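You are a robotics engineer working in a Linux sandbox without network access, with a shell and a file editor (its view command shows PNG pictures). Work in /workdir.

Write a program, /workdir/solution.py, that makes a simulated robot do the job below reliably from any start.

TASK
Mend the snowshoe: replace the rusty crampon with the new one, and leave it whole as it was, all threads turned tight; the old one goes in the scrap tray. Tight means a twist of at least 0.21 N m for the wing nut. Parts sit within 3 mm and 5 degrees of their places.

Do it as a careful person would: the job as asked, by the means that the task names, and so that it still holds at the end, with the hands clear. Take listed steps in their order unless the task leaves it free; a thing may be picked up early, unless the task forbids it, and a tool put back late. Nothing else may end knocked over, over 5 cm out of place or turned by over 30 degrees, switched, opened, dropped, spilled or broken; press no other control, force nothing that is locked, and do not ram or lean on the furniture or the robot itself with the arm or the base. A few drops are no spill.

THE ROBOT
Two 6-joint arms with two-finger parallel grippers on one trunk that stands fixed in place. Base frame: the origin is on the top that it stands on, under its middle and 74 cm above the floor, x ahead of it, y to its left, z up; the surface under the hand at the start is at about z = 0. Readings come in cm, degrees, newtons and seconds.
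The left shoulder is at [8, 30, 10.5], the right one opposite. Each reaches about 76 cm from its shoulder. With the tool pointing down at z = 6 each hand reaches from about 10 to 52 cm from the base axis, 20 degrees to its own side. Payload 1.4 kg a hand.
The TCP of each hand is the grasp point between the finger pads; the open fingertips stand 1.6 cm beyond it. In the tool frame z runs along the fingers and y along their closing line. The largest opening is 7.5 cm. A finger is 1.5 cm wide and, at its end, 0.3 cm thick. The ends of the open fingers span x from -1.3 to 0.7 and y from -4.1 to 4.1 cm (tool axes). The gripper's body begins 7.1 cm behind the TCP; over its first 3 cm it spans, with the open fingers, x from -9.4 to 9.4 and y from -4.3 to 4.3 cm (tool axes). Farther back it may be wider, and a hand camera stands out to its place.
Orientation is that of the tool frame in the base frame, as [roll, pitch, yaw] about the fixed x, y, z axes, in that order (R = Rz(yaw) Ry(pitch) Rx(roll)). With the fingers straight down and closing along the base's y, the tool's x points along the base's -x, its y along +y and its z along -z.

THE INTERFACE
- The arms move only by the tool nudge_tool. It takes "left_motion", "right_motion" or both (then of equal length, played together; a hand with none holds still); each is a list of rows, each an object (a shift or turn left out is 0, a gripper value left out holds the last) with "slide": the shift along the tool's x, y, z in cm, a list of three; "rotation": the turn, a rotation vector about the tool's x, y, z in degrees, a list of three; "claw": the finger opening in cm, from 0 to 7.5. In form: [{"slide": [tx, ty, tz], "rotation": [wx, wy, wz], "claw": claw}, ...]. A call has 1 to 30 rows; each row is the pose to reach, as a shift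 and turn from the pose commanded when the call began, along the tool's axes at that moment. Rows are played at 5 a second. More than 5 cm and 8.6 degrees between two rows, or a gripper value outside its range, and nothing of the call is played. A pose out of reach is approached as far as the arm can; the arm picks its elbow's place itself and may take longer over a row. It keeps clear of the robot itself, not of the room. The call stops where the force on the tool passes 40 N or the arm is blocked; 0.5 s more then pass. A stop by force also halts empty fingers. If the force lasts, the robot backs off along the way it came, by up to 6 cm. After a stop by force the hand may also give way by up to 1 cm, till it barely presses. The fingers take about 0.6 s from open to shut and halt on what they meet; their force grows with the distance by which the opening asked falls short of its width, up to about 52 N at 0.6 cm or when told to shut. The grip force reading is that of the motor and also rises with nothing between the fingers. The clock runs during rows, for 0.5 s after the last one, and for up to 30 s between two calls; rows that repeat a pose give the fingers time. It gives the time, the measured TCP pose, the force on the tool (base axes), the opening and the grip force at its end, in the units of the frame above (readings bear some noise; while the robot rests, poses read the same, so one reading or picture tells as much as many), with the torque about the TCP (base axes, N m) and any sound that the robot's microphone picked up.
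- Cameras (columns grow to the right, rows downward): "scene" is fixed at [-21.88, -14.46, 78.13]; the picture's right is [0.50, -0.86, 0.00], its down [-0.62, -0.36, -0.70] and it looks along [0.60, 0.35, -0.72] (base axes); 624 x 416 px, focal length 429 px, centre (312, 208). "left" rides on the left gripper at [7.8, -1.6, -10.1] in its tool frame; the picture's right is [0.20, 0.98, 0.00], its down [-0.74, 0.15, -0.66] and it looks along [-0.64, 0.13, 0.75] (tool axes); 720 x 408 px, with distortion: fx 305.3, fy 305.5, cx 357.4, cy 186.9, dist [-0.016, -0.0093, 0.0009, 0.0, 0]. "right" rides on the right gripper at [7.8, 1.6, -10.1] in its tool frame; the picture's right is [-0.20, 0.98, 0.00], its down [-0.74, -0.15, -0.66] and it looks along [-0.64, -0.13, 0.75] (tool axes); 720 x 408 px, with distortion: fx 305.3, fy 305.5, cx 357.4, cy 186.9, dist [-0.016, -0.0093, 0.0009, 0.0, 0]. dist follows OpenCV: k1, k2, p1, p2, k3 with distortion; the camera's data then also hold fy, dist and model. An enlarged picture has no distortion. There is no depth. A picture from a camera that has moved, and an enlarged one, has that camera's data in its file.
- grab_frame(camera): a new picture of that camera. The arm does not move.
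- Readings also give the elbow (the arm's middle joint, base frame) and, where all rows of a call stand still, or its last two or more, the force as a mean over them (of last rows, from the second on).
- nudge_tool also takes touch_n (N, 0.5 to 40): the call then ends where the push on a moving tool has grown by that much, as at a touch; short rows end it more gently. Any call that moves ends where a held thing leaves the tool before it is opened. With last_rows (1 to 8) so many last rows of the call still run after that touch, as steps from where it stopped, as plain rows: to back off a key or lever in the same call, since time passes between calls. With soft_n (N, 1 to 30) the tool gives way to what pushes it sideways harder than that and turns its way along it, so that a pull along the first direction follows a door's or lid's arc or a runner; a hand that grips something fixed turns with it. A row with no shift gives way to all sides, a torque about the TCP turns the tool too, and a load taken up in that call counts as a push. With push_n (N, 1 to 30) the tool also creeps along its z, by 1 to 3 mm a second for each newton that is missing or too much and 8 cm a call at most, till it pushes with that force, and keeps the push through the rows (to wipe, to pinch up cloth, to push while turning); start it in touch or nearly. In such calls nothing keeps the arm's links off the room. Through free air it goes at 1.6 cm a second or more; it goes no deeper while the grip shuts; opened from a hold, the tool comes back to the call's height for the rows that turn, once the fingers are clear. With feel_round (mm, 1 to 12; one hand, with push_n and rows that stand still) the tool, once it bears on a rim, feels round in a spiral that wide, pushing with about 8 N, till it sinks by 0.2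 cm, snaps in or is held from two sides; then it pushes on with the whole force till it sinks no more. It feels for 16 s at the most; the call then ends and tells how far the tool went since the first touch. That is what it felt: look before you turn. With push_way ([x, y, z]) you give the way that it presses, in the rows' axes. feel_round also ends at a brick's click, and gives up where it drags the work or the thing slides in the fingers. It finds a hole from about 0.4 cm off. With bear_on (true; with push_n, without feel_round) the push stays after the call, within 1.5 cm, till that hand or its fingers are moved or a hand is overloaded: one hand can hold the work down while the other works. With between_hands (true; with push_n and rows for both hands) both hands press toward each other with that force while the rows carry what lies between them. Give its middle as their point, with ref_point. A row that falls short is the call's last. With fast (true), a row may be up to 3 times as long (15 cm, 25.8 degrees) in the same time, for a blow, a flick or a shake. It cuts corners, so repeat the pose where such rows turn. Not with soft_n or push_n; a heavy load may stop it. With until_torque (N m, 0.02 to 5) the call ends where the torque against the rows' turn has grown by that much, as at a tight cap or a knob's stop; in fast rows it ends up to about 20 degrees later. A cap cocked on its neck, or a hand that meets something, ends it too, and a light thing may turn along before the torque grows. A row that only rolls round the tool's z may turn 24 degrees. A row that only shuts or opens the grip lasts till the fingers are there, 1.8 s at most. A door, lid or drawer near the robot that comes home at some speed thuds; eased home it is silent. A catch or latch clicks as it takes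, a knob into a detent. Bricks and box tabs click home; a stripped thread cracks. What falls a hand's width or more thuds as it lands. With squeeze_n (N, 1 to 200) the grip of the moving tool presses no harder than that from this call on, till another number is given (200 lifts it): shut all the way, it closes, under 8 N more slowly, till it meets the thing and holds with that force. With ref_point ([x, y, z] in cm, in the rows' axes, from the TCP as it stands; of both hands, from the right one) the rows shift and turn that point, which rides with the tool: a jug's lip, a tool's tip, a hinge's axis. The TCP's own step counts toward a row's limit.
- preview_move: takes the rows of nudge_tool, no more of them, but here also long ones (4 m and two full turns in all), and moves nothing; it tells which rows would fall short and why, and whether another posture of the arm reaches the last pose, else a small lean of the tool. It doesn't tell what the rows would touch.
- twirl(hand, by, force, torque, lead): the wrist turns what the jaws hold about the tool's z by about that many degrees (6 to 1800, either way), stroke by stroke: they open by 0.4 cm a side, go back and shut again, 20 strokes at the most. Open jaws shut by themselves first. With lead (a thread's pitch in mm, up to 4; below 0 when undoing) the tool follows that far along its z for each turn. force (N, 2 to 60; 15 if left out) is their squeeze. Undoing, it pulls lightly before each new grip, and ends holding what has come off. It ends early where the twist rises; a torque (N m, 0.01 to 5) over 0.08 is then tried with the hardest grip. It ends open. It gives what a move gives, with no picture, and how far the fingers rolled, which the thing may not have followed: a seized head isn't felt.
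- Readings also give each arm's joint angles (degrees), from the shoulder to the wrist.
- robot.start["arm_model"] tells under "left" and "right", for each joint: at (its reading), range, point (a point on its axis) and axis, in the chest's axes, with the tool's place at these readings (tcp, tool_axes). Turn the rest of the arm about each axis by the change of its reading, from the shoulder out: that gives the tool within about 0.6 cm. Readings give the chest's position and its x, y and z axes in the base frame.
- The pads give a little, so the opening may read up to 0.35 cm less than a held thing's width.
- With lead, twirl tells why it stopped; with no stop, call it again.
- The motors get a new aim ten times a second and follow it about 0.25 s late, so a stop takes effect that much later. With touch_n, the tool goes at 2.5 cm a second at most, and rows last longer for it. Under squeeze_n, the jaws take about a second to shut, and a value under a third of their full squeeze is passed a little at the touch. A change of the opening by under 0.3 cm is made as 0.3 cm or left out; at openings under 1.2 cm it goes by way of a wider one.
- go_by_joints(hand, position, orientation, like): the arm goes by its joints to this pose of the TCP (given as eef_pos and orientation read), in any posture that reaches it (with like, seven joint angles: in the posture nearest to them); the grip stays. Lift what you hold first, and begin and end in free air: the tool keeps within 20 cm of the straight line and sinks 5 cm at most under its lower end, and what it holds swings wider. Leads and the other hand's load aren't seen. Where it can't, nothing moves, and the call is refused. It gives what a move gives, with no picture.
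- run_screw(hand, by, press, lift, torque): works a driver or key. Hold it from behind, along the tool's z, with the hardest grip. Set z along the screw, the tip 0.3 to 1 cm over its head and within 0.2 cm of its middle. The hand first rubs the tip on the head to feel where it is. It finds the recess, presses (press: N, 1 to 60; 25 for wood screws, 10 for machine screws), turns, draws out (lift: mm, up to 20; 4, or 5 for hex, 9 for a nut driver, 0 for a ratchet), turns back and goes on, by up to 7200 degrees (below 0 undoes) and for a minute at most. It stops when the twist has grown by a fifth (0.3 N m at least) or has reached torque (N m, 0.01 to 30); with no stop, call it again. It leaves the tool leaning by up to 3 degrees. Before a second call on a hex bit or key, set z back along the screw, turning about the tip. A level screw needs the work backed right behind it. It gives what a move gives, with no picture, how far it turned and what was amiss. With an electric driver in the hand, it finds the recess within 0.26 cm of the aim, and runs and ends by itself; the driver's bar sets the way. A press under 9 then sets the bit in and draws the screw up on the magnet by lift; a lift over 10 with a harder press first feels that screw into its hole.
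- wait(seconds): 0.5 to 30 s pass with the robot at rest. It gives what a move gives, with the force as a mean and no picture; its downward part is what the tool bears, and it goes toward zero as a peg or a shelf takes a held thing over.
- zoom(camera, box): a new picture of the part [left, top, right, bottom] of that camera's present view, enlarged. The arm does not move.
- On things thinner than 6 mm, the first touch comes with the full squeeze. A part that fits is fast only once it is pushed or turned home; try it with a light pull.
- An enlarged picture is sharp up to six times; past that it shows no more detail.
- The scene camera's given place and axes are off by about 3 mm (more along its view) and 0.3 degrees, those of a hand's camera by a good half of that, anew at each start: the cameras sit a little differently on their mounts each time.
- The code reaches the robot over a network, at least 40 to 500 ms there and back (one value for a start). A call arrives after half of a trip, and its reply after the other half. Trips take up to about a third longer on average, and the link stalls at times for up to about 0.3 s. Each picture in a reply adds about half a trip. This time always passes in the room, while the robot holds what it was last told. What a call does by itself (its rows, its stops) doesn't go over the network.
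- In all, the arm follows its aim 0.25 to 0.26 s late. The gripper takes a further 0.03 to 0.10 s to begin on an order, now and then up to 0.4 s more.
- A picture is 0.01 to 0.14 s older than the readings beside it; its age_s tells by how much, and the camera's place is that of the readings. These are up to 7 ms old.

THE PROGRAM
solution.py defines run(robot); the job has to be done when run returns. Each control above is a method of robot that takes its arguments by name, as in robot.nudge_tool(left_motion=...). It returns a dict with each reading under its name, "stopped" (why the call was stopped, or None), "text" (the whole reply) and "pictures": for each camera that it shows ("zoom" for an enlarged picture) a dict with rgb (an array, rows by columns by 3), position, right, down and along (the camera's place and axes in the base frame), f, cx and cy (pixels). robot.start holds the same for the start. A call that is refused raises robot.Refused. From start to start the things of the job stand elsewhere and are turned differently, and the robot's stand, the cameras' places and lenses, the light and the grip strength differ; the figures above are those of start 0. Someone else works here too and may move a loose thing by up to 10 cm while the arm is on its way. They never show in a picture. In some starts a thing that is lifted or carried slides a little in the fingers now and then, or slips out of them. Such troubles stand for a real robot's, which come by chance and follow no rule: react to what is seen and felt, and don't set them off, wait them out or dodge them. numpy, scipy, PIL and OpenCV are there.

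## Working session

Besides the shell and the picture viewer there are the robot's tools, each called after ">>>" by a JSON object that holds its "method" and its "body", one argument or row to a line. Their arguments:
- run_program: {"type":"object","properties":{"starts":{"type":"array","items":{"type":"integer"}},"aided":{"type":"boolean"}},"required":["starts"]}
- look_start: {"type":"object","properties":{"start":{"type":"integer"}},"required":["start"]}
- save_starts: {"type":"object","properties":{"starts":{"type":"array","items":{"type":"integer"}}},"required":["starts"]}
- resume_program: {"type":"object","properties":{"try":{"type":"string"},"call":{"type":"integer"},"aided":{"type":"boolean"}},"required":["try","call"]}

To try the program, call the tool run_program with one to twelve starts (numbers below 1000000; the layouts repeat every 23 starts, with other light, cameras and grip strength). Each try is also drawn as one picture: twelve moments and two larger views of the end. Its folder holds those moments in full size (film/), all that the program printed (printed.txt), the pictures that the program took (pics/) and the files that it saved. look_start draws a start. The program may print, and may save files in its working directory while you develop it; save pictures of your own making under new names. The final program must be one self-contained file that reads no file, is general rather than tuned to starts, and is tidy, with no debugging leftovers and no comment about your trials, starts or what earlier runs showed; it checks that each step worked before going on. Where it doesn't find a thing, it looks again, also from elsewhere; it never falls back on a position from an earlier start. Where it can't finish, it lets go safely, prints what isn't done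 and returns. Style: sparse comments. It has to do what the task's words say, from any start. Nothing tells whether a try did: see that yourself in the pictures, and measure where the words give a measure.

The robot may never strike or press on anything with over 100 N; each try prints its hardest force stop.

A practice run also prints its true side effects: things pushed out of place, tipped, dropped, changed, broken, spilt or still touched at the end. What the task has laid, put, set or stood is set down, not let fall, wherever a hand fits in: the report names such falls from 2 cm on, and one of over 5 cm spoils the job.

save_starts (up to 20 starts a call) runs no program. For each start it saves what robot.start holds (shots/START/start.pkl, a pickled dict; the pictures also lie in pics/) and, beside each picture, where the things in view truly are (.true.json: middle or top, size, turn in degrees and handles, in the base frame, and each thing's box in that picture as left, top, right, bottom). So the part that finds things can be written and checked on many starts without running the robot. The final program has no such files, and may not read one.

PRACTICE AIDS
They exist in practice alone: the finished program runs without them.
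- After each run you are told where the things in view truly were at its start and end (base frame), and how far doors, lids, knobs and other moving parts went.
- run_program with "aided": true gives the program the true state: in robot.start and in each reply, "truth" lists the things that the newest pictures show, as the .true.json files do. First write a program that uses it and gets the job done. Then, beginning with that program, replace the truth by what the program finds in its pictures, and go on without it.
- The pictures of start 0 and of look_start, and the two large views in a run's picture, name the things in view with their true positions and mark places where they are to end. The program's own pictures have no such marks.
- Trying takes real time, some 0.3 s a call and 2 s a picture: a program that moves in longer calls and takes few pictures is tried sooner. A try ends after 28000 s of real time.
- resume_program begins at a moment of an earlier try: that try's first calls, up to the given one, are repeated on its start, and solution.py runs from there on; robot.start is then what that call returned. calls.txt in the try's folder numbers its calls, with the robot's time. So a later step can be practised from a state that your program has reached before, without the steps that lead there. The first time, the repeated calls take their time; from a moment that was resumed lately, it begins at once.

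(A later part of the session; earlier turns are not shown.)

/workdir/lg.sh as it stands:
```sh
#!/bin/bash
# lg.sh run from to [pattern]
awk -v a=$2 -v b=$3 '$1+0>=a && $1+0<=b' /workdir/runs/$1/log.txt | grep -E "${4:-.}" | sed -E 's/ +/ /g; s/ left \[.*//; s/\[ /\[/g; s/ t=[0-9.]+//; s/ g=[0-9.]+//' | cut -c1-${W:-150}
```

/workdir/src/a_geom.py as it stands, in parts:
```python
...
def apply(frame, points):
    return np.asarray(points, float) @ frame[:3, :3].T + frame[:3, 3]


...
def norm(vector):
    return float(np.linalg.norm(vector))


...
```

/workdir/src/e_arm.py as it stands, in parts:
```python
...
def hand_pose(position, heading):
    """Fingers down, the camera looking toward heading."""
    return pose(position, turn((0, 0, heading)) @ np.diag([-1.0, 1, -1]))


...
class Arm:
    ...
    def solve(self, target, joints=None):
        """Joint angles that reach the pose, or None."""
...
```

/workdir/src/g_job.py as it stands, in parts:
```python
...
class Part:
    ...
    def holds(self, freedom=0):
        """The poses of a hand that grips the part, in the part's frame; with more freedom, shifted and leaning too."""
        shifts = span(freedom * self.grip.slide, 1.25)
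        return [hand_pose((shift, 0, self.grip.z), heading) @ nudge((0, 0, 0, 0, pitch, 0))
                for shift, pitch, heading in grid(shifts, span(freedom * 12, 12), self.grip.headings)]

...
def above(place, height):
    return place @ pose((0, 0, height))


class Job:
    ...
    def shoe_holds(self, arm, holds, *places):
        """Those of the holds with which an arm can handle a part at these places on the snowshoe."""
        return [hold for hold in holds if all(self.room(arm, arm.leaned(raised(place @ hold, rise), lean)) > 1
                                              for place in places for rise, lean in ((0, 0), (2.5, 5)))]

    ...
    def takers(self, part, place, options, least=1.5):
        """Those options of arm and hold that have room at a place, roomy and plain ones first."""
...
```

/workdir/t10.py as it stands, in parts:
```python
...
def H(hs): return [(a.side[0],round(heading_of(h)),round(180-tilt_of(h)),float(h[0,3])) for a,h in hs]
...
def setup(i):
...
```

>>> {"method": "run_program", "body": {
  "starts": [2,5,9,12,16,21],
  "aided": true
}}

```text
start 2: the program ran to its end; ended at 694 s after 417 calls; force stops 0; side effects: sn crampon old was dropped, not set down; picture: runs/028_start2/film.png
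truly, at the start (base frame, cm): crampon middle [42.1, -17.7, 1.1], turned 178.0 degrees; clamp bar middle [33.5, 10.0, 9.3], turned -90.0 degrees; wing nut middle [33.5, 13.4, 9.9], turned -90.0 degrees; wing nut middle [33.5, 6.6, 9.9], turned -90.0 degrees; rusty crampon middle [33.5, 10.0, 8.9], turned -90.0 degrees; scrap top [34.9, 53.4, 0.4], turned -109.0 degrees; snowshoe middle [33.5, 15.4, 6.0], turned -90.0 degrees; leaflet middle [61.6, 26.5, 13.3], turned -92.0 degrees; scrap tray middle [34.9, 53.4, 1.6], turned -109.0 degrees
truly, at the end (base frame, cm): crampon middle [42.1, -17.7, 1.1], turned 178.0 degrees; clamp bar middle [33.8, 28.7, 8.4], turned -89.0 degrees; wing nut middle [30.8, 18.7, 8.5], turned 172.0 degrees; wing nut middle [36.5, 18.8, 8.5], turned 176.0 degrees; rusty crampon middle [21.5, 42.1, 0.7], turned -138.0 degrees; scrap top [35.5, 55.0, 0.4], turned -111.0 degrees; scrap tray middle [35.5, 55.0, 1.6], turned -111.0 degrees; snowshoe middle [33.7, 14.9, 6.0], turned -90.0 degrees; leaflet middle [61.6, 26.5, 13.3], turned -92.0 degrees
Trying again: the rusty crampon left the fingers.
Trying again: the rusty crampon left the fingers.
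Trying again: the rusty crampon is not where it was.
Trying again: the rusty crampon is not where it was.
Trying again: the rusty crampon is not where it was.
Trying again: the rusty crampon is not where it was.
Trying again: the rusty crampon is not where it was.
Trying again: the rusty crampon is not where it was.
Trying again: the rusty crampon is not where it was.
Trying again: the rusty crampon is not where it was.
Trying again: the rusty crampon is not where it was.
Stopped the rusty crampon is not where it was 2 [0, 3]

start 5: the program ran to its end; ended at 787 s after 349 calls; force stops 0; side effects: none; picture: runs/028_start5/film.png
truly, at the start (base frame, cm): crampon middle [27.9, -9.1, 1.1], turned -45.0 degrees; clamp bar middle [33.5, 20.0, 9.3], turned -90.0 degrees; wing nut middle [33.5, 23.4, 9.9], turned -90.0 degrees; wing nut middle [33.5, 16.6, 9.9], turned -90.0 degrees; rusty crampon middle [33.5, 20.0, 8.9], turned -90.0 degrees; scrap top [30.1, 62.6, 0.4], turned -106.0 degrees; snowshoe middle [33.5, 25.4, 6.0], turned -90.0 degrees; leaflet middle [58.6, 30.8, 13.3], turned -80.0 degrees; scrap tray middle [30.1, 62.6, 1.6], turned -106.0 degrees
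truly, at the end (base frame, cm): crampon middle [33.3, 19.8, 8.9], turned -90.0 degrees; clamp bar middle [33.2, 39.5, 8.4], turned -90.0 degrees; wing nut middle [30.5, 29.2, 8.5], turned -168.0 degrees; wing nut middle [36.4, 29.1, 8.5], turned -167.0 degrees; rusty crampon middle [30.1, 62.4, 1.5], turned 75.0 degrees; scrap top [30.1, 62.6, 0.4], turned -106.0 degrees; scrap tray middle [30.1, 62.6, 1.6], turned -106.0 degrees; snowshoe middle [33.4, 25.2, 6.0], turned -90.0 degrees; leaflet middle [58.6, 30.8, 13.3], turned -80.0 degrees
Trying again: the rusty crampon left the fingers.
Trying again: the rusty crampon left the fingers.
Done. [0, 3]

start 9: the program ran to its end; ended at 741 s after 375 calls; force stops 0; side effects: none; picture: runs/028_start9/film.png
truly, at the start (base frame, cm): crampon middle [11.5, -10.6, 1.1], turned 155.0 degrees; clamp bar middle [30.7, 11.7, 9.3], turned -135.0 degrees; wing nut middle [33.2, 14.1, 9.9], turned -135.0 degrees; rusty crampon middle [30.8, 11.7, 8.9], turned -135.0 degrees; scrap top [50.6, 47.7, 0.4], turned -103.0 degrees; snowshoe middle [34.6, 15.4, 6.0], turned -135.0 degrees; leaflet middle [47.4, -8.7, 13.3], turned -141.0 degrees; scrap tray middle [50.6, 47.7, 1.6], turned -103.0 degrees; leaflet middle [73.3, -23.8, 13.3], turned 45.0 degrees; long tube middle [71.1, -53.5, 8.3], turned 45.0 degrees
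truly, at the end (base frame, cm): crampon middle [30.7, 11.5, 8.9], turned -136.0 degrees; clamp bar middle [44.5, 25.5, 8.4], turned -135.0 degrees; wing nut middle [35.1, 20.2, 8.5], turned 175.0 degrees; wing nut middle [39.3, 16.0, 8.5], turned 171.0 degrees; rusty crampon middle [50.7, 47.9, 1.5], turned 77.0 degrees; scrap top [50.6, 47.7, 0.4], turned -103.0 degrees; scrap tray middle [50.6, 47.7, 1.6], turned -103.0 degrees; snowshoe middle [34.5, 15.3, 6.0], turned -135.0 degrees
Trying again: the rusty crampon left the fingers.
Trying again: the rusty crampon left the fingers.
Trying again: the new crampon left the fingers.
Done. [0, 2]

start 12: the program ran to its end; ended at 636 s after 334 calls; force stops 0; side effects: none; picture: runs/028_start12/film.png
truly, at the start (base frame, cm): crampon middle [9.0, -14.5, 1.1], turned 84.0 degrees; clamp bar middle [27.2, 8.1, 9.3], turned -135.0 degrees; wing nut middle [24.8, 5.7, 9.9], turned -135.0 degrees; rusty crampon middle [27.2, 8.1, 8.9], turned -135.0 degrees; scrap top [60.4, 35.0, 0.4], turned -140.0 degrees; snowshoe middle [31.1, 11.9, 6.0], turned -135.0 degrees; scrap tray middle [60.4, 35.0, 1.6], turned -140.0 degrees; leaflet middle [69.7, -27.3, 13.3], turned 45.0 degrees; leaflet middle [58.0, 0.9, 13.3], turned -130.0 degrees; long tube middle [67.6, -57.0, 8.3], turned 45.0 degrees
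truly, at the end (base frame, cm): crampon middle [9.0, -14.5, 1.1], turned 84.0 degrees; clamp bar middle [40.6, 21.8, 8.4], turned -135.0 degrees; wing nut middle [31.2, 16.5, 8.5], turned 167.0 degrees; wing nut middle [35.3, 12.5, 8.5], turned 164.0 degrees; rusty crampon middle [51.5, 11.6, 1.1], turned 49.0 degrees; scrap top [60.4, 35.0, 0.4], turned -140.0 degrees; snowshoe middle [30.6, 11.6, 6.0], turned -135.0 degrees; scrap tray middle [60.4, 35.0, 1.6], turned -140.0 degrees
Trying again: the rusty crampon left the fingers.
Trying again: the rusty crampon left the fingers.
Trying again: the rusty crampon is out of reach.
Trying again: the rusty crampon is out of reach.
Trying again: the rusty crampon is out of reach.
Trying again: the rusty crampon is out of reach.
Trying again: the rusty crampon is out of reach.
Trying again: the rusty crampon is out of reach.
Trying again: the rusty crampon is out of reach.
Trying again: the rusty crampon is out of reach.
Trying again: the rusty crampon is out of reach.
Stopped the rusty crampon is out of reach 2 [0, 3]

start 16: the program ran to its end; ended at 739 s after 378 calls; force stops 0; side effects: none; picture: runs/028_start16/film.png
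truly, at the start (base frame, cm): crampon middle [33.3, -7.7, 1.1], turned 141.0 degrees; clamp bar middle [33.5, 20.0, 9.3], turned -90.0 degrees; wing nut middle [33.5, 23.4, 9.9], turned -90.0 degrees; wing nut middle [33.5, 16.6, 9.9], turned -90.0 degrees; rusty crampon middle [33.5, 20.0, 8.9], turned -90.0 degrees; scrap top [36.5, 63.3, 0.4], turned -119.0 degrees; snowshoe middle [33.5, 25.4, 6.0], turned -90.0 degrees; leaflet middle [61.8, 25.2, 13.3], turned -91.0 degrees; scrap tray middle [36.5, 63.3, 1.6], turned -119.0 degrees
truly, at the end (base frame, cm): crampon middle [33.7, 19.4, 8.9], turned -89.0 degrees; clamp bar middle [33.2, 39.4, 8.4], turned -90.0 degrees; wing nut middle [30.7, 28.7, 8.5], turned -165.0 degrees; wing nut middle [36.4, 28.8, 8.5], turned -165.0 degrees; rusty crampon middle [37.0, 63.2, 1.5], turned 74.0 degrees; scrap top [36.5, 63.3, 0.4], turned -119.0 degrees; snowshoe middle [33.6, 24.9, 6.0], turned -89.0 degrees; scrap tray middle [36.5, 63.3, 1.6], turned -119.0 degrees; leaflet middle [61.8, 25.2, 13.3], turned -91.0 degrees
Trying again: the rusty crampon left the fingers.
Trying again: the left arm was stopped on its way: dropped.
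Trying again: the left arm was stopped on its way: dropped.
Trying again: the left arm was stopped on its way: it fell short.
Trying again: the left arm was stopped on its way: it fell short.
Trying again: the left arm was stopped on its way: it fell short.
Trying again: the left arm was stopped on its way: it fell short.
Done. [0, 0]

start 21: the program ran to its end; ended at 804 s after 412 calls; force stops 0; side effects: none; picture: runs/028_start21/film.png
truly, at the start (base frame, cm): crampon middle [22.4, -12.2, 1.1], turned 31.0 degrees; clamp bar middle [33.5, 20.0, 9.3], turned -90.0 degrees; wing nut middle [33.5, 23.4, 9.9], turned -90.0 degrees; wing nut middle [33.5, 16.6, 9.9], turned -90.0 degrees; rusty crampon middle [33.5, 20.0, 8.9], turned -90.0 degrees; scrap top [29.9, 63.2, 0.4], turned -113.0 degrees; snowshoe middle [33.5, 25.4, 6.0], turned -90.0 degrees; leaflet middle [56.2, 19.8, 13.3], turned -100.0 degrees; scrap tray middle [29.9, 63.2, 1.6], turned -113.0 degrees
truly, at the end (base frame, cm): crampon middle [33.3, 19.8, 8.9], turned -90.0 degrees; clamp bar middle [33.4, 39.4, 8.4], turned -89.0 degrees; wing nut middle [28.9, 31.3, 8.0], turned -118.0 degrees; wing nut middle [36.3, 29.0, 8.5], turned -167.0 degrees; rusty crampon middle [30.8, 64.6, 1.5], turned 67.0 degrees; scrap top [29.9, 63.2, 0.4], turned -113.0 degrees; scrap tray middle [29.9, 63.2, 1.6], turned -113.0 degrees; snowshoe middle [33.4, 25.2, 6.0], turned -90.0 degrees; leaflet middle [56.2, 19.8, 13.3], turned -100.0 degrees
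Trying again: the rusty crampon left the fingers.
Trying again: the rusty crampon left the fingers.
Trying again: the new crampon left the fingers.
Trying again: the new crampon left the fingers.
Done. [0, 1]
```

```bash
cd /workdir; W=190 ./lg.sh 028_start2 0 9999 'DROP|!!|confirmed|found|drag|close views|askew|relay|fetch|pick_up|on table' | tail -70
```

```text
 299 found rusty crampon [21.27 42.37 0. 0. 0. 41.76]
 299 fetch rusty crampon
 299 pick_up rusty crampon
 301 !! see_on_table Lost('the rusty crampon is not where it was')
 301 !! pick_up Lost('the rusty crampon is not where it was')
 301 !! fetch Lost('the rusty crampon is not where it was')
 301 !! remove_crampon Lost('the rusty crampon is not where it was')
 311 found rusty crampon [21.24 42.34 0. 0. 0. 41.74]
 311 fetch rusty crampon
 311 pick_up rusty crampon
 313 !! see_on_table Lost('the rusty crampon is not where it was')
 313 !! pick_up Lost('the rusty crampon is not where it was')
 313 !! fetch Lost('the rusty crampon is not where it was')
 313 !! remove_crampon Lost('the rusty crampon is not where it was')
 323 found rusty crampon [21.21 42.32 0. 0. 0. 41.74]
 323 fetch rusty crampon
 323 pick_up rusty crampon
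 325 !! see_on_table Lost('the rusty crampon is not where it was')
 325 !! pick_up Lost('the rusty crampon is not where it was')
 325 !! fetch Lost('the rusty crampon is not where it was')
 325 !! remove_crampon Lost('the rusty crampon is not where it was')
 335 found rusty crampon [21.22 42.33 0. 0. 0. 41.75]
 335 fetch rusty crampon
 335 pick_up rusty crampon
 337 !! see_on_table Lost('the rusty crampon is not where it was')
 337 !! pick_up Lost('the rusty crampon is not where it was')
 337 !! fetch Lost('the rusty crampon is not where it was')
 337 !! remove_crampon Lost('the rusty crampon is not where it was')
 348 found rusty crampon [21.25 42.35 0. 0. 0. 41.74]
 348 fetch rusty crampon
 348 pick_up rusty crampon
 350 !! see_on_table Lost('the rusty crampon is not where it was')
 350 !! pick_up Lost('the rusty crampon is not where it was')
 350 !! fetch Lost('the rusty crampon is not where it was')
 350 !! remove_crampon Lost('the rusty crampon is not where it was')
 361 found rusty crampon [21.22 42.32 0. 0. 0. 41.74]
 361 fetch rusty crampon
 361 pick_up rusty crampon
 363 !! see_on_table Lost('the rusty crampon is not where it was')
 363 !! pick_up Lost('the rusty crampon is not where it was')
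 363 !! fetch Lost('the rusty crampon is not where it was')
 363 !! remove_crampon Lost('the rusty crampon is not where it was')
 374 found rusty crampon [21.21 42.32 0. 0. 0. 41.76]
 374 fetch rusty crampon
 374 pick_up rusty crampon
 376 !! see_on_table Lost('the rusty crampon is not where it was')
 376 !! pick_up Lost('the rusty crampon is not where it was')
 376 !! fetch Lost('the rusty crampon is not where it was')
 376 !! remove_crampon Lost('the rusty crampon is not where it was')
 387 found rusty crampon [21.24 42.34 0. 0. 0. 41.75]
 387 fetch rusty crampon
 387 pick_up rusty crampon
 389 !! see_on_table Lost('the rusty crampon is not where it was')
 389 !! pick_up Lost('the rusty crampon is not where it was')
 389 !! fetch Lost('the rusty crampon is not where it was')
 389 !! remove_crampon Lost('the rusty crampon is not where it was')
 400 found rusty crampon [21.22 42.33 0. 0. 0. 41.73]
 400 fetch rusty crampon
 400 pick_up rusty crampon
 402 !! see_on_table Lost('the rusty crampon is not where it was')
 402 !! pick_up Lost('the rusty crampon is not where it was')
 402 !! fetch Lost('the rusty crampon is not where it was')
 402 !! remove_crampon Lost('the rusty crampon is not where it was')
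 413 found rusty crampon [21.27 42.37 0. 0. 0. 41.7 ]
 413 fetch rusty crampon
 413 pick_up rusty crampon
 415 !! see_on_table Lost('the rusty crampon is not where it was')
 415 !! pick_up Lost('the rusty crampon is not where it was')
 415 !! fetch Lost('the rusty crampon is not where it was')
 415 !! remove_crampon Lost('the rusty crampon is not where it was')
```

View /workdir/runs/028_start2/film.png

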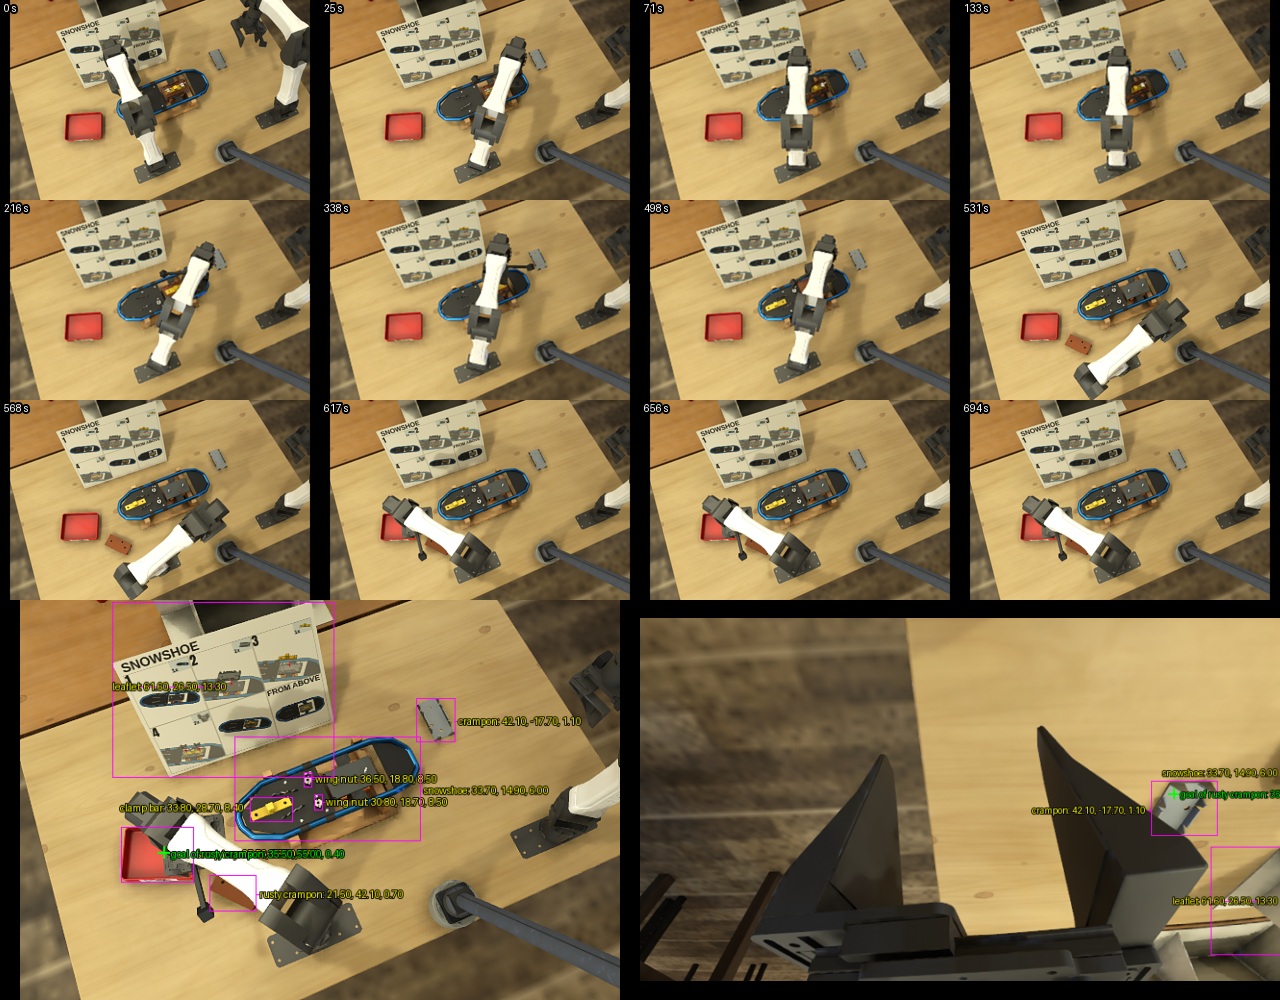

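```bash
cd /workdir && W=190 ./lg.sh 028_start2 200 302 'DROP|!!|confirmed|found|drag|close views|askew|relay|fetch|pick_up|on table|hypoth|lying|spots' | head -70
```

```text
 233 !! not registered
 237 !! not registered
 248 DROP rusty crampon [-1.25 1.27 5.81] fast
 250 !! travel Lost('the rusty crampon left the fingers')
 250 !! see_tray Lost('the rusty crampon left the fingers')
 250 !! scrap Lost('the rusty crampon left the fingers')
 250 !! remove_crampon Lost('the rusty crampon left the fingers')
 259 spots [([40.7, 10.7, 90.0], 0.37), ([40.7, 14.7, 99.0], 0.35)]
 259 spots [([39.2, 11.2, 90.0], 0.38), ([39.2, 15.7, 90.0], 0.35)]
 259 spots [([36.7, 11.7, 90.0], 0.99), ([36.7, 8.2, 90.0], 0.64)]
 259 spots [([36.2, 11.2, 90.0], 0.92), ([36.2, 14.7, 99.0], 0.61)]
 271 close views rusty crampon [263, 267, 271]
 271 hypothesis 0.69 up [-1.52 3.23 -0.02 -0.25 0.39 179.84]
 271 hypothesis 0.68 up [-1.52 3.23 -0.02 -0.31 0.65 179.8 ]
 271 hypothesis 0.58 up [-1.51 3.28 -0.03 0.32 -11.92 179.51]
 271 hypothesis 0.53 up [-1.39 3.23 0.09 -8.64 -9.49 178.88]
 271 hypothesis 0.59 up [-1.6 3.39 -0.33 -3.18 16.95 -178.95]
 271 hypothesis 0.94 up [-1.53 3.23 -0.01 -0.43 -0.15 -0.14]
 271 hypothesis 0.94 up [-1.53 3.23 -0.01 -0.43 -0.15 -0.14]
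 271 hypothesis 0.93 up [-1.53 3.23 -0.01 -0.43 -0.15 -0.14]
 271 hypothesis 0.94 up [-1.53 3.23 -0.01 -0.43 -0.15 -0.14]
 271 hypothesis 0.94 up [-1.53 3.23 -0.01 -0.43 -0.15 -0.14]
 271 hypothesis 0.53 OVER [-1.5 3.86 -0.58 -2.4 -46.85 172.53]
 271 hypothesis 0.57 OVER [-1.53 3.55 -0.65 16.78 3.46 0.41]
 271 hypothesis 0.55 OVER [-1.54 3.57 -0.61 17.77 3.49 0.43]
 271 confirmed True [36.66 11.74 7.3 90. ] up True [-1.53 3.23 -0.01 -0.43 -0.15 -0.14] world [36.47 11.73 8.84] -90 truly ([36.6, 11.0, 8.9], -90.0)
 271 fetch rusty crampon
 271 pick_up rusty crampon
 274 lying 0.89 [36.44 11.84 8.01 1.16 -0.57 -89.48]
 274 askew rusty crampon [-1.64 3.2 0.21 1.11 0.38 0.42] world [36.44 11.84 8.01] -89
 278 lying 0.9 [36.44 11.79 7.92 0.7 -0.12 -89.65]
 278 askew rusty crampon [-1.58 3.2 0.12 0.53 0.37 0.25] world [36.44 11.79 7.92] -90
 281 lying 0.92 [36.45 11.79 7.89 0.84 -0.42 -89.66]
 281 askew rusty crampon [-1.58 3.22 0.09 0.8 0.27 0.24] world [36.45 11.79 7.89] -90
 285 DROP rusty crampon [-1.42 3.25 1.31] slow
 287 !! lift Lost('the rusty crampon left the fingers')
 287 !! lift_clear Lost('the rusty crampon left the fingers')
 287 !! pick_up Lost('the rusty crampon left the fingers')
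 287 !! fetch Lost('the rusty crampon left the fingers')
 287 !! remove_crampon Lost('the rusty crampon left the fingers')
 297 spots [([35.7, -4.2, 18.0], 0.31), ([32.7, -5.2, 144.0], 0.29)]
 297 spots [([34.7, -4.2, 9.0], 0.31), ([38.7, -0.7, 45.0], 0.28)]
 297 spots [([22.7, 29.3, 99.0], 0.32), ([18.2, 29.3, 36.0], 0.29)]
 297 spots [([20.2, 29.3, 18.0], 0.33), ([24.7, 28.3, 117.0], 0.26)]
 298 spots [([22.0, 42.0, 45.0], 0.68), ([38.5, 62.0, 162.0], 0.49)]
 299 lying 0.71 [21.08 42.27 1.02 -0.28 -0.28 41.76]
 299 found rusty crampon [21.27 42.37 0. 0. 0. 41.76]
 299 fetch rusty crampon
 299 pick_up rusty crampon
 301 lying 0.08 [20.81 44.47 0.21 0.1 -0.38 45.18]
 301 spots [([21.3, 44.9, 36.0], 0.84)]
 301 lying 0.43 [21.23 43.44 0.86 0.44 0.19 41.21]
 301 !! see_on_table Lost('the rusty crampon is not where it was')
 301 !! pick_up Lost('the rusty crampon is not where it was')
 301 !! fetch Lost('the rusty crampon is not where it was')
 301 !! remove_crampon Lost('the rusty crampon is not where it was')
```

```bash
cd /workdir && W=190 ./lg.sh 028_start12 200 290 'DROP|!!|confirmed|found|drag|close views|askew|relay|fetch|pick_up|on table' | head -40; echo; W=190 ./lg.sh 028_start16 200 999 'DROP|!! trav|!! check|confirmed|found|drag|short' | head -40
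```

```text
 226 !! not registered
 230 !! not registered
 241 DROP rusty crampon [-5.67 4.28 5.5 ] fast
 243 !! travel Lost('the rusty crampon left the fingers')
 243 !! see_tray Lost('the rusty crampon left the fingers')
 243 !! scrap Lost('the rusty crampon left the fingers')
 243 !! remove_crampon Lost('the rusty crampon left the fingers')
 264 close views rusty crampon [256, 260, 264]
 264 confirmed True [31.96 8.06 7.3 54. ] up True [-3.97 3.18 0.95 -3.2 10.41 22.32] world [32. 8.62 9.78] -113 truly ([31.7, 8.2, 9.9], -112.0)
 264 fetch rusty crampon
 264 pick_up rusty crampon
 267 askew rusty crampon [-3.86 3.08 1.05 -3.4 11.18 22.38] world [31.91 8.8 8.85] -112
 271 askew rusty crampon [-3.89 3.1 1.02 -2.97 10.93 22.39] world [31.95 8.81 8.82] -112
 274 askew rusty crampon [-3.89 3.1 1. -2.78 10.83 22.34] world [31.94 8.81 8.8 ] -113
 280 DROP rusty crampon [-20.23 17.22 4.71] fast
 282 !! travel Lost('the rusty crampon left the fingers')
 282 !! see_tray Lost('the rusty crampon left the fingers')
 282 !! scrap Lost('the rusty crampon left the fingers')
 282 !! remove_crampon Lost('the rusty crampon left the fingers')

 245 DROP rusty crampon [-0.07 -0.11 0.3 ] slow
 249 DROP rusty crampon [-0.91 1.58 4.72] fast
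 251 !! travel Lost('the rusty crampon left the fingers')
 272 confirmed True [32.33 20.64 9. 81. ] up True [0.07 -0.6 1.64 32.7 0.41 -2.9 ] world [32.46 20.68 10.33] -93 truly ([32.2, 19.3, 10.3], -92.0)
 334 . l 20 at [28.6 -0.08 -4.38] 50 lag [0. 0. 0. 0. 0. 0.] F=[-5.0, 9.8, -7.0] T=[-1.13, -0.74, -0.02] gap=6.34 roll=16.8 it fell short ['left hand out of reach, approached as far as the a
 336 . l 15 at [25.14 -2.54 -5.72] 51 lag [0. 0. 0. 0. 0. 0.] F=[-2.7, 3.5, -3.7] T=[-0.5, -0.34, -0.02] gap=6.34 roll=17.3 it fell short 
 340 . l 4 at [31.47 1.83 -3.28] 51 lag [0. 0. 0. 0. 0. 0.] F=[-8.5, 14.0, -9.5] T=[-1.4, -0.96, -0.02] gap=5.35 roll=16.9 it fell short 
 340 DROP new crampon [-0.07 2.52 5.47] fast
 341 . l 16 at [31.58 1.88 -3.23] 51 lag [0. 0. 0. 0. 0. 0.] F=[-7.8, 12.9, -8.3] T=[-1.45, -0.95, -0.03] gap=5.35 roll=16.9 it fell short ['left hand out of reach, approached as far as the 
 342 !! travel Unfinished('the left arm was stopped on its way: dropped')
 343 . l 5 at [31.42 1.82 -2.67] 51 lag [0. 0. 0. 0. 0. 0.] F=[0.4, 0.1, -6.5] T=[-1.3, -0.86, 0.0] gap=5.35 roll=17.0 it fell short ['left hand out of reach, approached as far as the arm ca
 343 DROP new crampon [29.38 1.1 -1.77] fast
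 344 . l 4 at [30.48 0.91 -1.87] 57 lag [0. 0. 0. 0. 0. 0.] F=[2.9, -3.7, -3.8] T=[-1.14, -0.77, -0.05] gap=5.35 roll=22.9 it fell short ['left hand out of reach, approached as far as the ar
 345 !! travel Unfinished('the left arm was stopped on its way: dropped')
 345 DROP new crampon [31.45 1.99 -0.58] slow
 346 . l 4 at [30.64 1.07 -0.44] 57 lag [0. 0. 0. 0. 0. 0.] F=[-0.7, -1.7, -6.0] T=[-1.18, -0.8, -0.02] gap=5.35 roll=23.0 it fell short ['left hand out of reach, approached as far as the ar
 348 . l 15 at [28.27 2.19 1.25] 65 lag [0. 0. 0. 0. 0. 0.] F=[3.2, -3.3, -3.1] T=[-1.04, -0.81, -0.03] gap=5.35 roll=28.1 it fell short ['left hand out of reach, approached as far as the ar
 348 !! travel Unfinished('the left arm was stopped on its way: it fell short')
 348 !! thread_on Unfinished('the left arm was stopped on its way: it fell short')
 348 !! mount Unfinished('the left arm was stopped on its way: it fell short')
 349 . l 5 at [27.92 2.02 1.08] 66 lag [0. 0. 0. 0. 0. 0.] F=[-5.7, 8.0, -8.8] T=[-1.1, -0.8, 0.0] gap=5.35 roll=28.3 it fell short ['left hand out of reach, approached as far as the arm can
 350 . l 14 at [24.89 2.8 2.97] 76 lag [0. 0. 0. 0. 0. 0.] F=[5.7, -7.0, -2.5] T=[-0.83, -0.6, 0.0] gap=5.35 roll=35.6 it fell short ['left hand out of reach, approached as far as the arm ca
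 350 !! travel Unfinished('the left arm was stopped on its way: it fell short')
 350 !! thread_on Unfinished('the left arm was stopped on its way: it fell short')
 350 !! mount Unfinished('the left arm was stopped on its way: it fell short')
 351 . l 4 at [24.68 2.61 2.92] 76 lag [0. 0. 0. 0. 0. 0.] F=[1.6, -1.6, -5.1] T=[-0.82, -0.69, -0.03] gap=5.35 roll=35.7 it fell short ['left hand out of reach, approached as far as the arm
 352 . l 13 at [19.8 3.99 5.16] 95 lag [0. 0. 0. 0. 0. 0.] F=[1.0, -1.4, -3.8] T=[-0.66, -0.69, -0.06] gap=5.35 roll=47.9 it fell short ['left hand out of reach, approached as far as the arm
 352 !! travel Unfinished('the left arm was stopped on its way: it fell short')
 352 !! thread_on Unfinished('the left arm was stopped on its way: it fell short')
 352 !! mount Unfinished('the left arm was stopped on its way: it fell short')
 353 . l 1 at [19.8 3.97 5.15] 95 lag [0. 0. 0. 0. 0. 0.] F=[-0.9, -0.9, -5.3] T=[-0.72, -0.71, 0.01] gap=5.35 roll=47.9 it fell short ['left hand out of reach, approached as far as the arm 
 354 . l 11 at [-1.39 -1.08 8.49] -179 lag [0. 0. 0. 0. 0. 0.] F=[3.4, -1.2, 0.7] T=[-0.12, -0.33, 0.07] gap=5.35 roll=104.2 it fell short 
 354 !! travel Unfinished('the left arm was stopped on its way: it fell short')
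 354 !! thread_on Unfinished('the left arm was stopped on its way: it fell short')
 354 !! mount Unfinished('the left arm was stopped on its way: it fell short')
```

```bash
cd /workdir && W=330 ./lg.sh 028_start16 326 341 | head -50; grep -n "^ 33[3-6] " runs/028_start16/log.txt | grep -o "\['left.*" | cut -c1-500
```

```text
 326 . l 34 at [27.68 -0.02 0.88] 51 lag [-0.07 0.04 0.75 -1.18 0.44 -0.34] F=[-3.5, 4.1, -0.5] T=[-0.02, 0.04, -0.06] gap=6.34 roll=16.6 
 327 lying 0.96 [33.37 -7.19 1.19 0.08 0.39 140.78]
 327 learn 0.96 [-0.02 -0.03 -1.18 0.26 -0.16 0. ]
 327 on table new crampon [33.38 -7.18 0. 0. 0. 140.78]
 328 . l 20 at [28.66 -0.12 -2.55] 50 lag [0.33 -0.73 0.33 -2.39 -0.73 -0.06] F=[-5.3, 8.3, -3.7] T=[-0.24, -0.12, 0.03] gap=6.34 roll=16.6 
 329 . l 20 at [29.05 0.34 -2.94] 51 lag [0.79 -1.12 -0.01 -2.41 -1.62 0.24] F=[1.0, -0.8, -1.3] T=[-0.46, -0.29, 0.0] gap=6.34 roll=16.9 
 330 . l 20 at [28.51 -0.11 -2.82] 50 lag [0.34 -0.59 0.04 -1.36 -1.05 -0. ] F=[-1.6, 3.1, -2.9] T=[-0.63, -0.4, 0.0] gap=6.34 roll=16.9 
 331 lying 0.97 [33.17 -7.09 0.12 0.87 0.38 140.88]
 331 learn 0.97 [-0.06 -0. -0.12 0.05 -0.73 -0. ]
 331 on table new crampon [33.21 -7.1 0. 0. 0. 140.87]
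 332 . l 20 at [28.39 -0.24 -4.34] 51 lag [0.39 -0.56 -0.16 -1.58 -1.28 0.2 ] F=[1.3, -2.8, -2.1] T=[-0.77, -0.48, 0.01] gap=6.34 roll=17.2 
 333 . l 20 at [29.1 0.25 -4.13] 50 lag [0.88 -1.27 0.16 -3.28 -2.2 -0.06] F=[-4.5, 7.7, -6.1] T=[-1.13, -0.77, 0.01] gap=6.34 roll=16.8 
 334 . l 20 at [28.6 -0.08 -4.38] 50 lag [0. 0. 0. 0. 0. 0.] F=[-5.0, 9.8, -7.0] T=[-1.13, -0.74, -0.02] gap=6.34 roll=16.8 it fell short ['left hand out of reach, approached as far as the arm can: row 1 (row 1: joint 4 at its end (1 is at the shoulder); short by 1.2 cm and 3.0 degrees)']
 335 lying 0.95 [33.12 -7.09 0.07 1.09 0.5 140.85]
 335 learn 0.95 [-0.05 -0. -0.06 0.08 -0.92 -0. ]
 335 on table new crampon [33.16 -7.1 0. 0. 0. 140.83]
 336 . l 15 at [25.14 -2.54 -5.72] 51 lag [0. 0. 0. 0. 0. 0.] F=[-2.7, 3.5, -3.7] T=[-0.5, -0.34, -0.02] gap=6.34 roll=17.3 it fell short 
 337 . l 10 at [26.96 -1.2 -5.62] 50 lag [-0.55 0.9 0.65 1.87 1.23 -0.12] F=[-5.1, 7.7, -1.6] T=[-0.18, -0.16, -0.02] gap=6.34 roll=17.0 
 337 shut new crampon
 338 . l 1 at [26.92 -1.16 -5.62] 50 lag [-0.5 0.95 0.65 1.95 1.16 -0.02] F=[-2.5, 2.4, 0.0] T=[-0.24, -0.17, 0.0] gap=5.37 roll=17.0 
 339 in hand 0.9 [-0.92 -0. 0.76 1.69 -2.17 1.9 ] -> [27.5 -0.49 -7.96 0.53 -1.06 -131.42]
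 339 lift 3
 340 . l 4 at [31.47 1.83 -3.28] 51 lag [0. 0. 0. 0. 0. 0.] F=[-8.5, 14.0, -9.5] T=[-1.4, -0.96, -0.02] gap=5.35 roll=16.9 it fell short 
 340 thread_on new crampon
 340 travel
 340 route 17 1.1 16.5
 340 DROP new crampon [-0.07 2.52 5.47] fast
 341 . l 16 at [31.58 1.88 -3.23] 51 lag [0. 0. 0. 0. 0. 0.] F=[-7.8, 12.9, -8.3] T=[-1.45, -0.95, -0.03] gap=5.35 roll=16.9 it fell short ['left hand out of reach, approached as far as the arm can: row 1 (row 1: joint 4 at its end (1 is at the shoulder); short by 1.6 cm and 7.0 degrees)']
['left hand out of reach, approached as far as the arm can: row 1 (row 1: joint 4 at its end (1 is at the shoulder); short by 1.2 cm and 3.0 degrees)']
```

View /workdir/runs/028_start16/film.png

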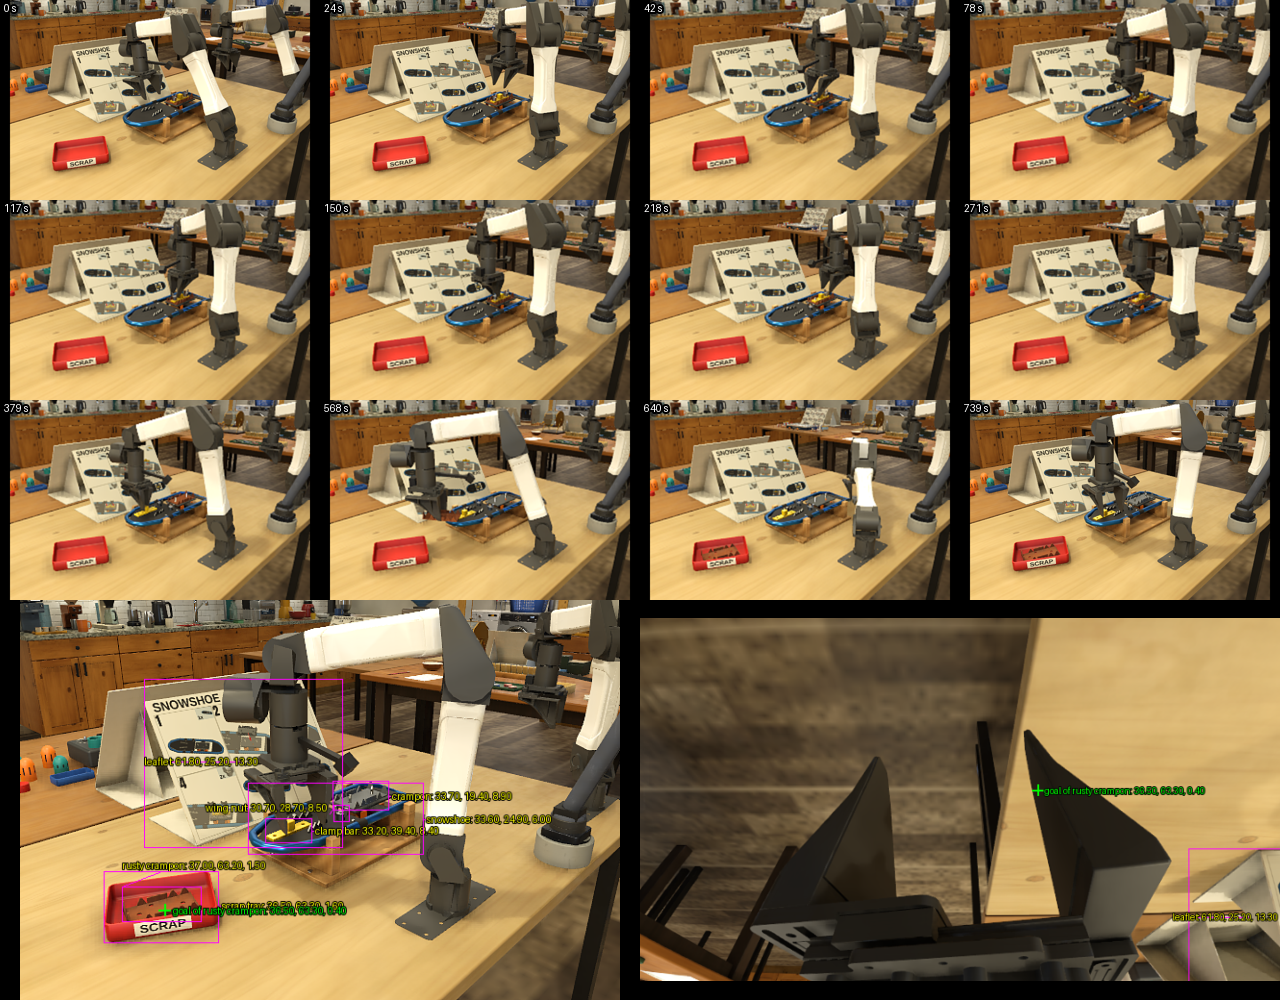

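```bash
cd /workdir && sed -n '322,337p' runs/028_start16/calls.txt | cut -c1-260; ls runs/028_start16; cat t10.py | head -40; grep -l "out of reach, appr" runs/02[1-8]_*/log.txt | while read f; do echo $f $(grep -c "out of reach, appr" $f) $(grep -c "it fell short" $f); done
```

```text
322 592.7 s nudge_tool
323 592.8 s zoom
324 595.8 s nudge_tool
325 606.4 s nudge_tool
326 607.8 s nudge_tool
327 607.8 s zoom
328 613.2 s nudge_tool
329 617.8 s nudge_tool
330 622.4 s nudge_tool
331 622.4 s zoom
332 627.5 s nudge_tool
333 632.1 s nudge_tool
334 632.9 s nudge_tool
335 632.9 s zoom
336 637.0 s nudge_tool
337 639.6 s nudge_tool
calls.txt
film
film.png
log.txt
pics
printed.txt
solution.py
states.pkl
from lib import *
import inspect,sys
class R: pass
class Stop(Exception): pass
def H(hs): return [(a.side[0],round(heading_of(h)),round(180-tilt_of(h)),float(h[0,3])) for a,h in hs]
def put(A,Hh):
    q=A.posture(Hh); assert q is not None
    A.reply=dict(A.reply); A.reply[A.side+'_joint angles']=list(np.insert(q,2,0))
    F=A.chain(q)[0]; A.reply[A.side+'_eef_pos']=F[:3,3]; A.reply[A.side+'_orientation']=Rotation.from_matrix(F[:3,:3]).as_euler('xyz',degrees=True); A.command=A.read
def setup(i):
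    r=R(); r.start=start(i); J=Mender(r); t=truth(i); S=J.snowshoe.place=trueS(i)
    def P(n): o=[o for o in t[n] if o['yaw']!=45][0]; return flat(*o['centre'][:2],0,o['yaw'])
    J.tray.place,J.new.place,J.leaflet.place=P('scrap tray'),P('crampon'),P('leaflet')
    for A in (J.left,J.right):
        o=1 if A is J.left else -1
        put(A,hand_pose(apply(flat(*A.points[0,:2],0,45*o),(24,0,15)),-15*o)); A.registered=True
    J.bar.place=J.on_shoe(*BAR_SPOT,DECK_Z)
    for n,s in zip(J.nuts,NUT_SPOTS): n.place=J.on_shoe(*s,DECK_Z)
    return J
if __name__=='__main__':
  for i in ([int(a) for a in sys.argv[1:]] or range(23)):
    J=setup(i); S=J.shoe
    def tk(arm,part,hold):
        l=inspect.stack()[1].frame.f_locals; spot=l.get('spot')
        raise Stop(H([(arm,hold)]),float(round(J.finger_room(arm,part.place@hold,part),1)),*(() if spot is None else (spot[:2,3].tolist(),round(yaw_of(spot)),H(J.takers(part,spot,l['wanted'])[:2]))))
    J.pick_up=tk; t0=time.time()
    try: J.take(J.new,S)
    except Exception as e: print(i,J.new.place[:2,3],round(yaw_of(J.new.place)),e,round(time.time()-t0,1))
    # tray
    t0=time.time(); A=J.left; holds=J.shoe_holds(A,J.old.holds(),S,S)
    J.old.place,J.old.arm=inv(holds[0]),A; A.reply[A.side+'_finger_gap']=5.3
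    put(A,A.leaned(raised(S@holds[0],4.5)))
    try:
        hand,floor=J.over_tray(J.old)
        t1=time.time(); vp=J.viewpoint(A,J.tray,heading_of(hand),11); tv=time.time()-t1; rim=apply(J.tray.place,border(8,6,3.2,1)); eye=vp@A.mount; lo=apply(inv(eye),rim); seen=np.mean(np.all(np.abs(lo[:,:2])<lo[:,2:]*(0.95,0.52),axis=1)&(cast(eye[:3,3],unit(rim-eye[:3,3]),J.scenery(A,vp,[J.tray]))[0]>np.linalg.norm(lo,axis=1)))
        msg=f'tray {J.tray.place[:2,3]} lean {180-tilt_of(hand):.0f} floor {floor} room {J.room(A,hand):.1f} {J.finger_room(A,hand,J.old,J.tray):.1f} seen {seen:.2f} t {tv:.1f} dh {wrap(heading_of(vp)-heading_of(hand)):.0f} vp {None if vp is None else (inv(J.tray.place)@vp)[:3,3]} lean {None if vp is None else round(180-tilt_of(vp))}'
        if vp is None: vp=J.viewpoint(A,J.tray,A.bearing(J.tray.place)+span(60,60),11); msg+=f' second {vp is not None}'
        rt=[]
        def send(c,*a,**k):
            q=A.route_last.path[-1]; put(A,A.chain(q)[0]); rt.append((len(c),round(A.route_last.room,1),round(A.route_last.cost,1),round(max((x@J.old.place)[2,3] for x in c),1)))
runs/021_start243/log.txt 1 1
runs/028_start16/log.txt 11 26
```

```bash
cd /workdir && cat > t40.py <<'EOF'
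from t10 import *
J=setup(16); A=J.left
print(A.limits.T)
S=J.shoe
for p,h in (((28.5,-0.1,-2.8),50),((28.4,-0.24,-4.34),51),((27,-1.2,-5.6),50)):
    H_=S@hand_pose(p,h); print(A.solve(H_), norm(apply(H_,(0,0,-20))-A.points[1]))
print(J.new.place[:3,3])
opts=[(a,h) for a in J.arms for h in J.shoe_holds(a,J.new.holds(1),S)]
for a,h in J.takers(J.new,J.new.place,opts): print(H([(a,h)]),a.solve(J.new.place@h),a.solve(above(J.new.place,3.5)@h))
EOF
python3 t40.py; grep "out of reach, appr" runs/021_start243/log.txt | cut -c1-420; W=200 ./lg.sh 028_start16 318 328
```

```text
[[-148.  -88.    2.  -88.    2. -118.]
 [ 173.  118.  175.   88.  178.  118.]]
None 48.352065105846314
None 47.75826839406974
[53.34 58.45 41.   80.55 90.   13.35] 45.789018334094045
[33.3 -7.7  0. ]
[('l', 180, 0, 1.25)] [53.16 57.9  43.5  78.6  90.   14.16] [53.16 60.58 30.34 89.08 90.   14.16]
[('l', 180, 12, -1.25)] [53.46 49.   58.97 60.41 92.98 14.16] [53.46 48.95 51.1  68.33 92.98 14.16]
[('l', 180, 12, 0.0)] [53.84 45.51 65.15 57.74 93.05 14.53] [53.84 44.95 58.15 65.29 93.05 14.53]
 244    . l 20 at [-39.47   1.14   1.71] -142 lag [0. 0. 0. 0. 0. 0.] t=468.7 F=[-0.6, 0.1, -0.1] T=[0.03, -0.06, 0.01] gap=5.35 g=49.2 roll=58.6 it fell short ["left hand out of reach, approached as far as the arm can: row 4 (row 4: the arm can't take that pose from this posture; short by 0.1 cm and 3.0 degrees)"]
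 318 . l 20 at [-43.78 4.16 -1.61] 162 lag [0.08 0.07 0.19 0.28 0.03 -0.16] F=[0.7, 2.0, 0.2] T=[0.03, -0.02, -0.02] gap=5.32 roll=20.3 
 319 . l 18 at [-43.71 4.16 -4.93] 163 lag [0.07 0.01 0.71 0.74 -0.71 0.23] F=[-2.9, -5.0, -0.6] T=[-0.05, -0.04, -0.02] gap=5.32 roll=20.6 
 319 release rusty crampon
 320 . l 1 at [-43.76 4.19 -4.93] 163 lag [0.03 0.05 0.01 -0.03 -0.1 -0. ] F=[0.0, -0.1, 1.0] T=[0.0, -0.01, -0.01] gap=6.34 roll=20.6 
 320 lift 5
 321 . l 5 at [-43.62 4.05 -0.69] 163 lag [-0.11 -0.08 -0.84 -1.1 0.62 0.09] F=[3.8, 2.8, 0.9] T=[0.0, 0.05, 0.05] gap=6.34 roll=20.6 
 321 see_tray 72.97
 321 travel
 321 route 13 1.1 2.7
 322 . l 12 at [-32.04 6.55 2.64] 162 lag [-0.12 -0.09 0. -0.4 -0.01 -0.24] F=[-2.5, -2.8, -1.8] T=[0.05, 0.0, 0.03] gap=6.34 roll=32.8 
 323 lying 0.91 [36.78 64.64 -0.29 -0.29 0.37 61.29]
 323 learn 0.91 [-0.03 -0.08 0.22 0.41 -0.16 -0. ]
 323 on table scrap tray [36.78 64.72 0. 0. 0. 61.28]
 323 rest
 323 travel
 323 route 12 2.3 0.2
 324 . l 11 at [-26.29 -10.45 6.59] 75 lag [-0.08 0.12 -0.1 -1.17 0.82 0.44] F=[2.0, 1.8, 2.6] T=[-0.05, 0.06, 0.08] gap=6.34 roll=-55.2 
 324 mount new crampon 0
 324 fetch new crampon
 324 pick_up new crampon
 324 rest right
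 324 travel 6.5
 324 route 35 1.1 9.8
 326 . l 34 at [27.68 -0.02 0.88] 51 lag [-0.07 0.04 0.75 -1.18 0.44 -0.34] F=[-3.5, 4.1, -0.5] T=[-0.02, 0.04, -0.06] gap=6.34 roll=16.6 
 327 lying 0.96 [33.37 -7.19 1.19 0.08 0.39 140.78]
 327 learn 0.96 [-0.02 -0.03 -1.18 0.26 -0.16 0. ]
 327 on table new crampon [33.38 -7.18 0. 0. 0. 140.78]
 328 . l 20 at [28.66 -0.12 -2.55] 50 lag [0.33 -0.73 0.33 -2.39 -0.73 -0.06] F=[-5.3, 8.3, -3.7] T=[-0.24, -0.12, 0.03] gap=6.34 roll=16.6 
```

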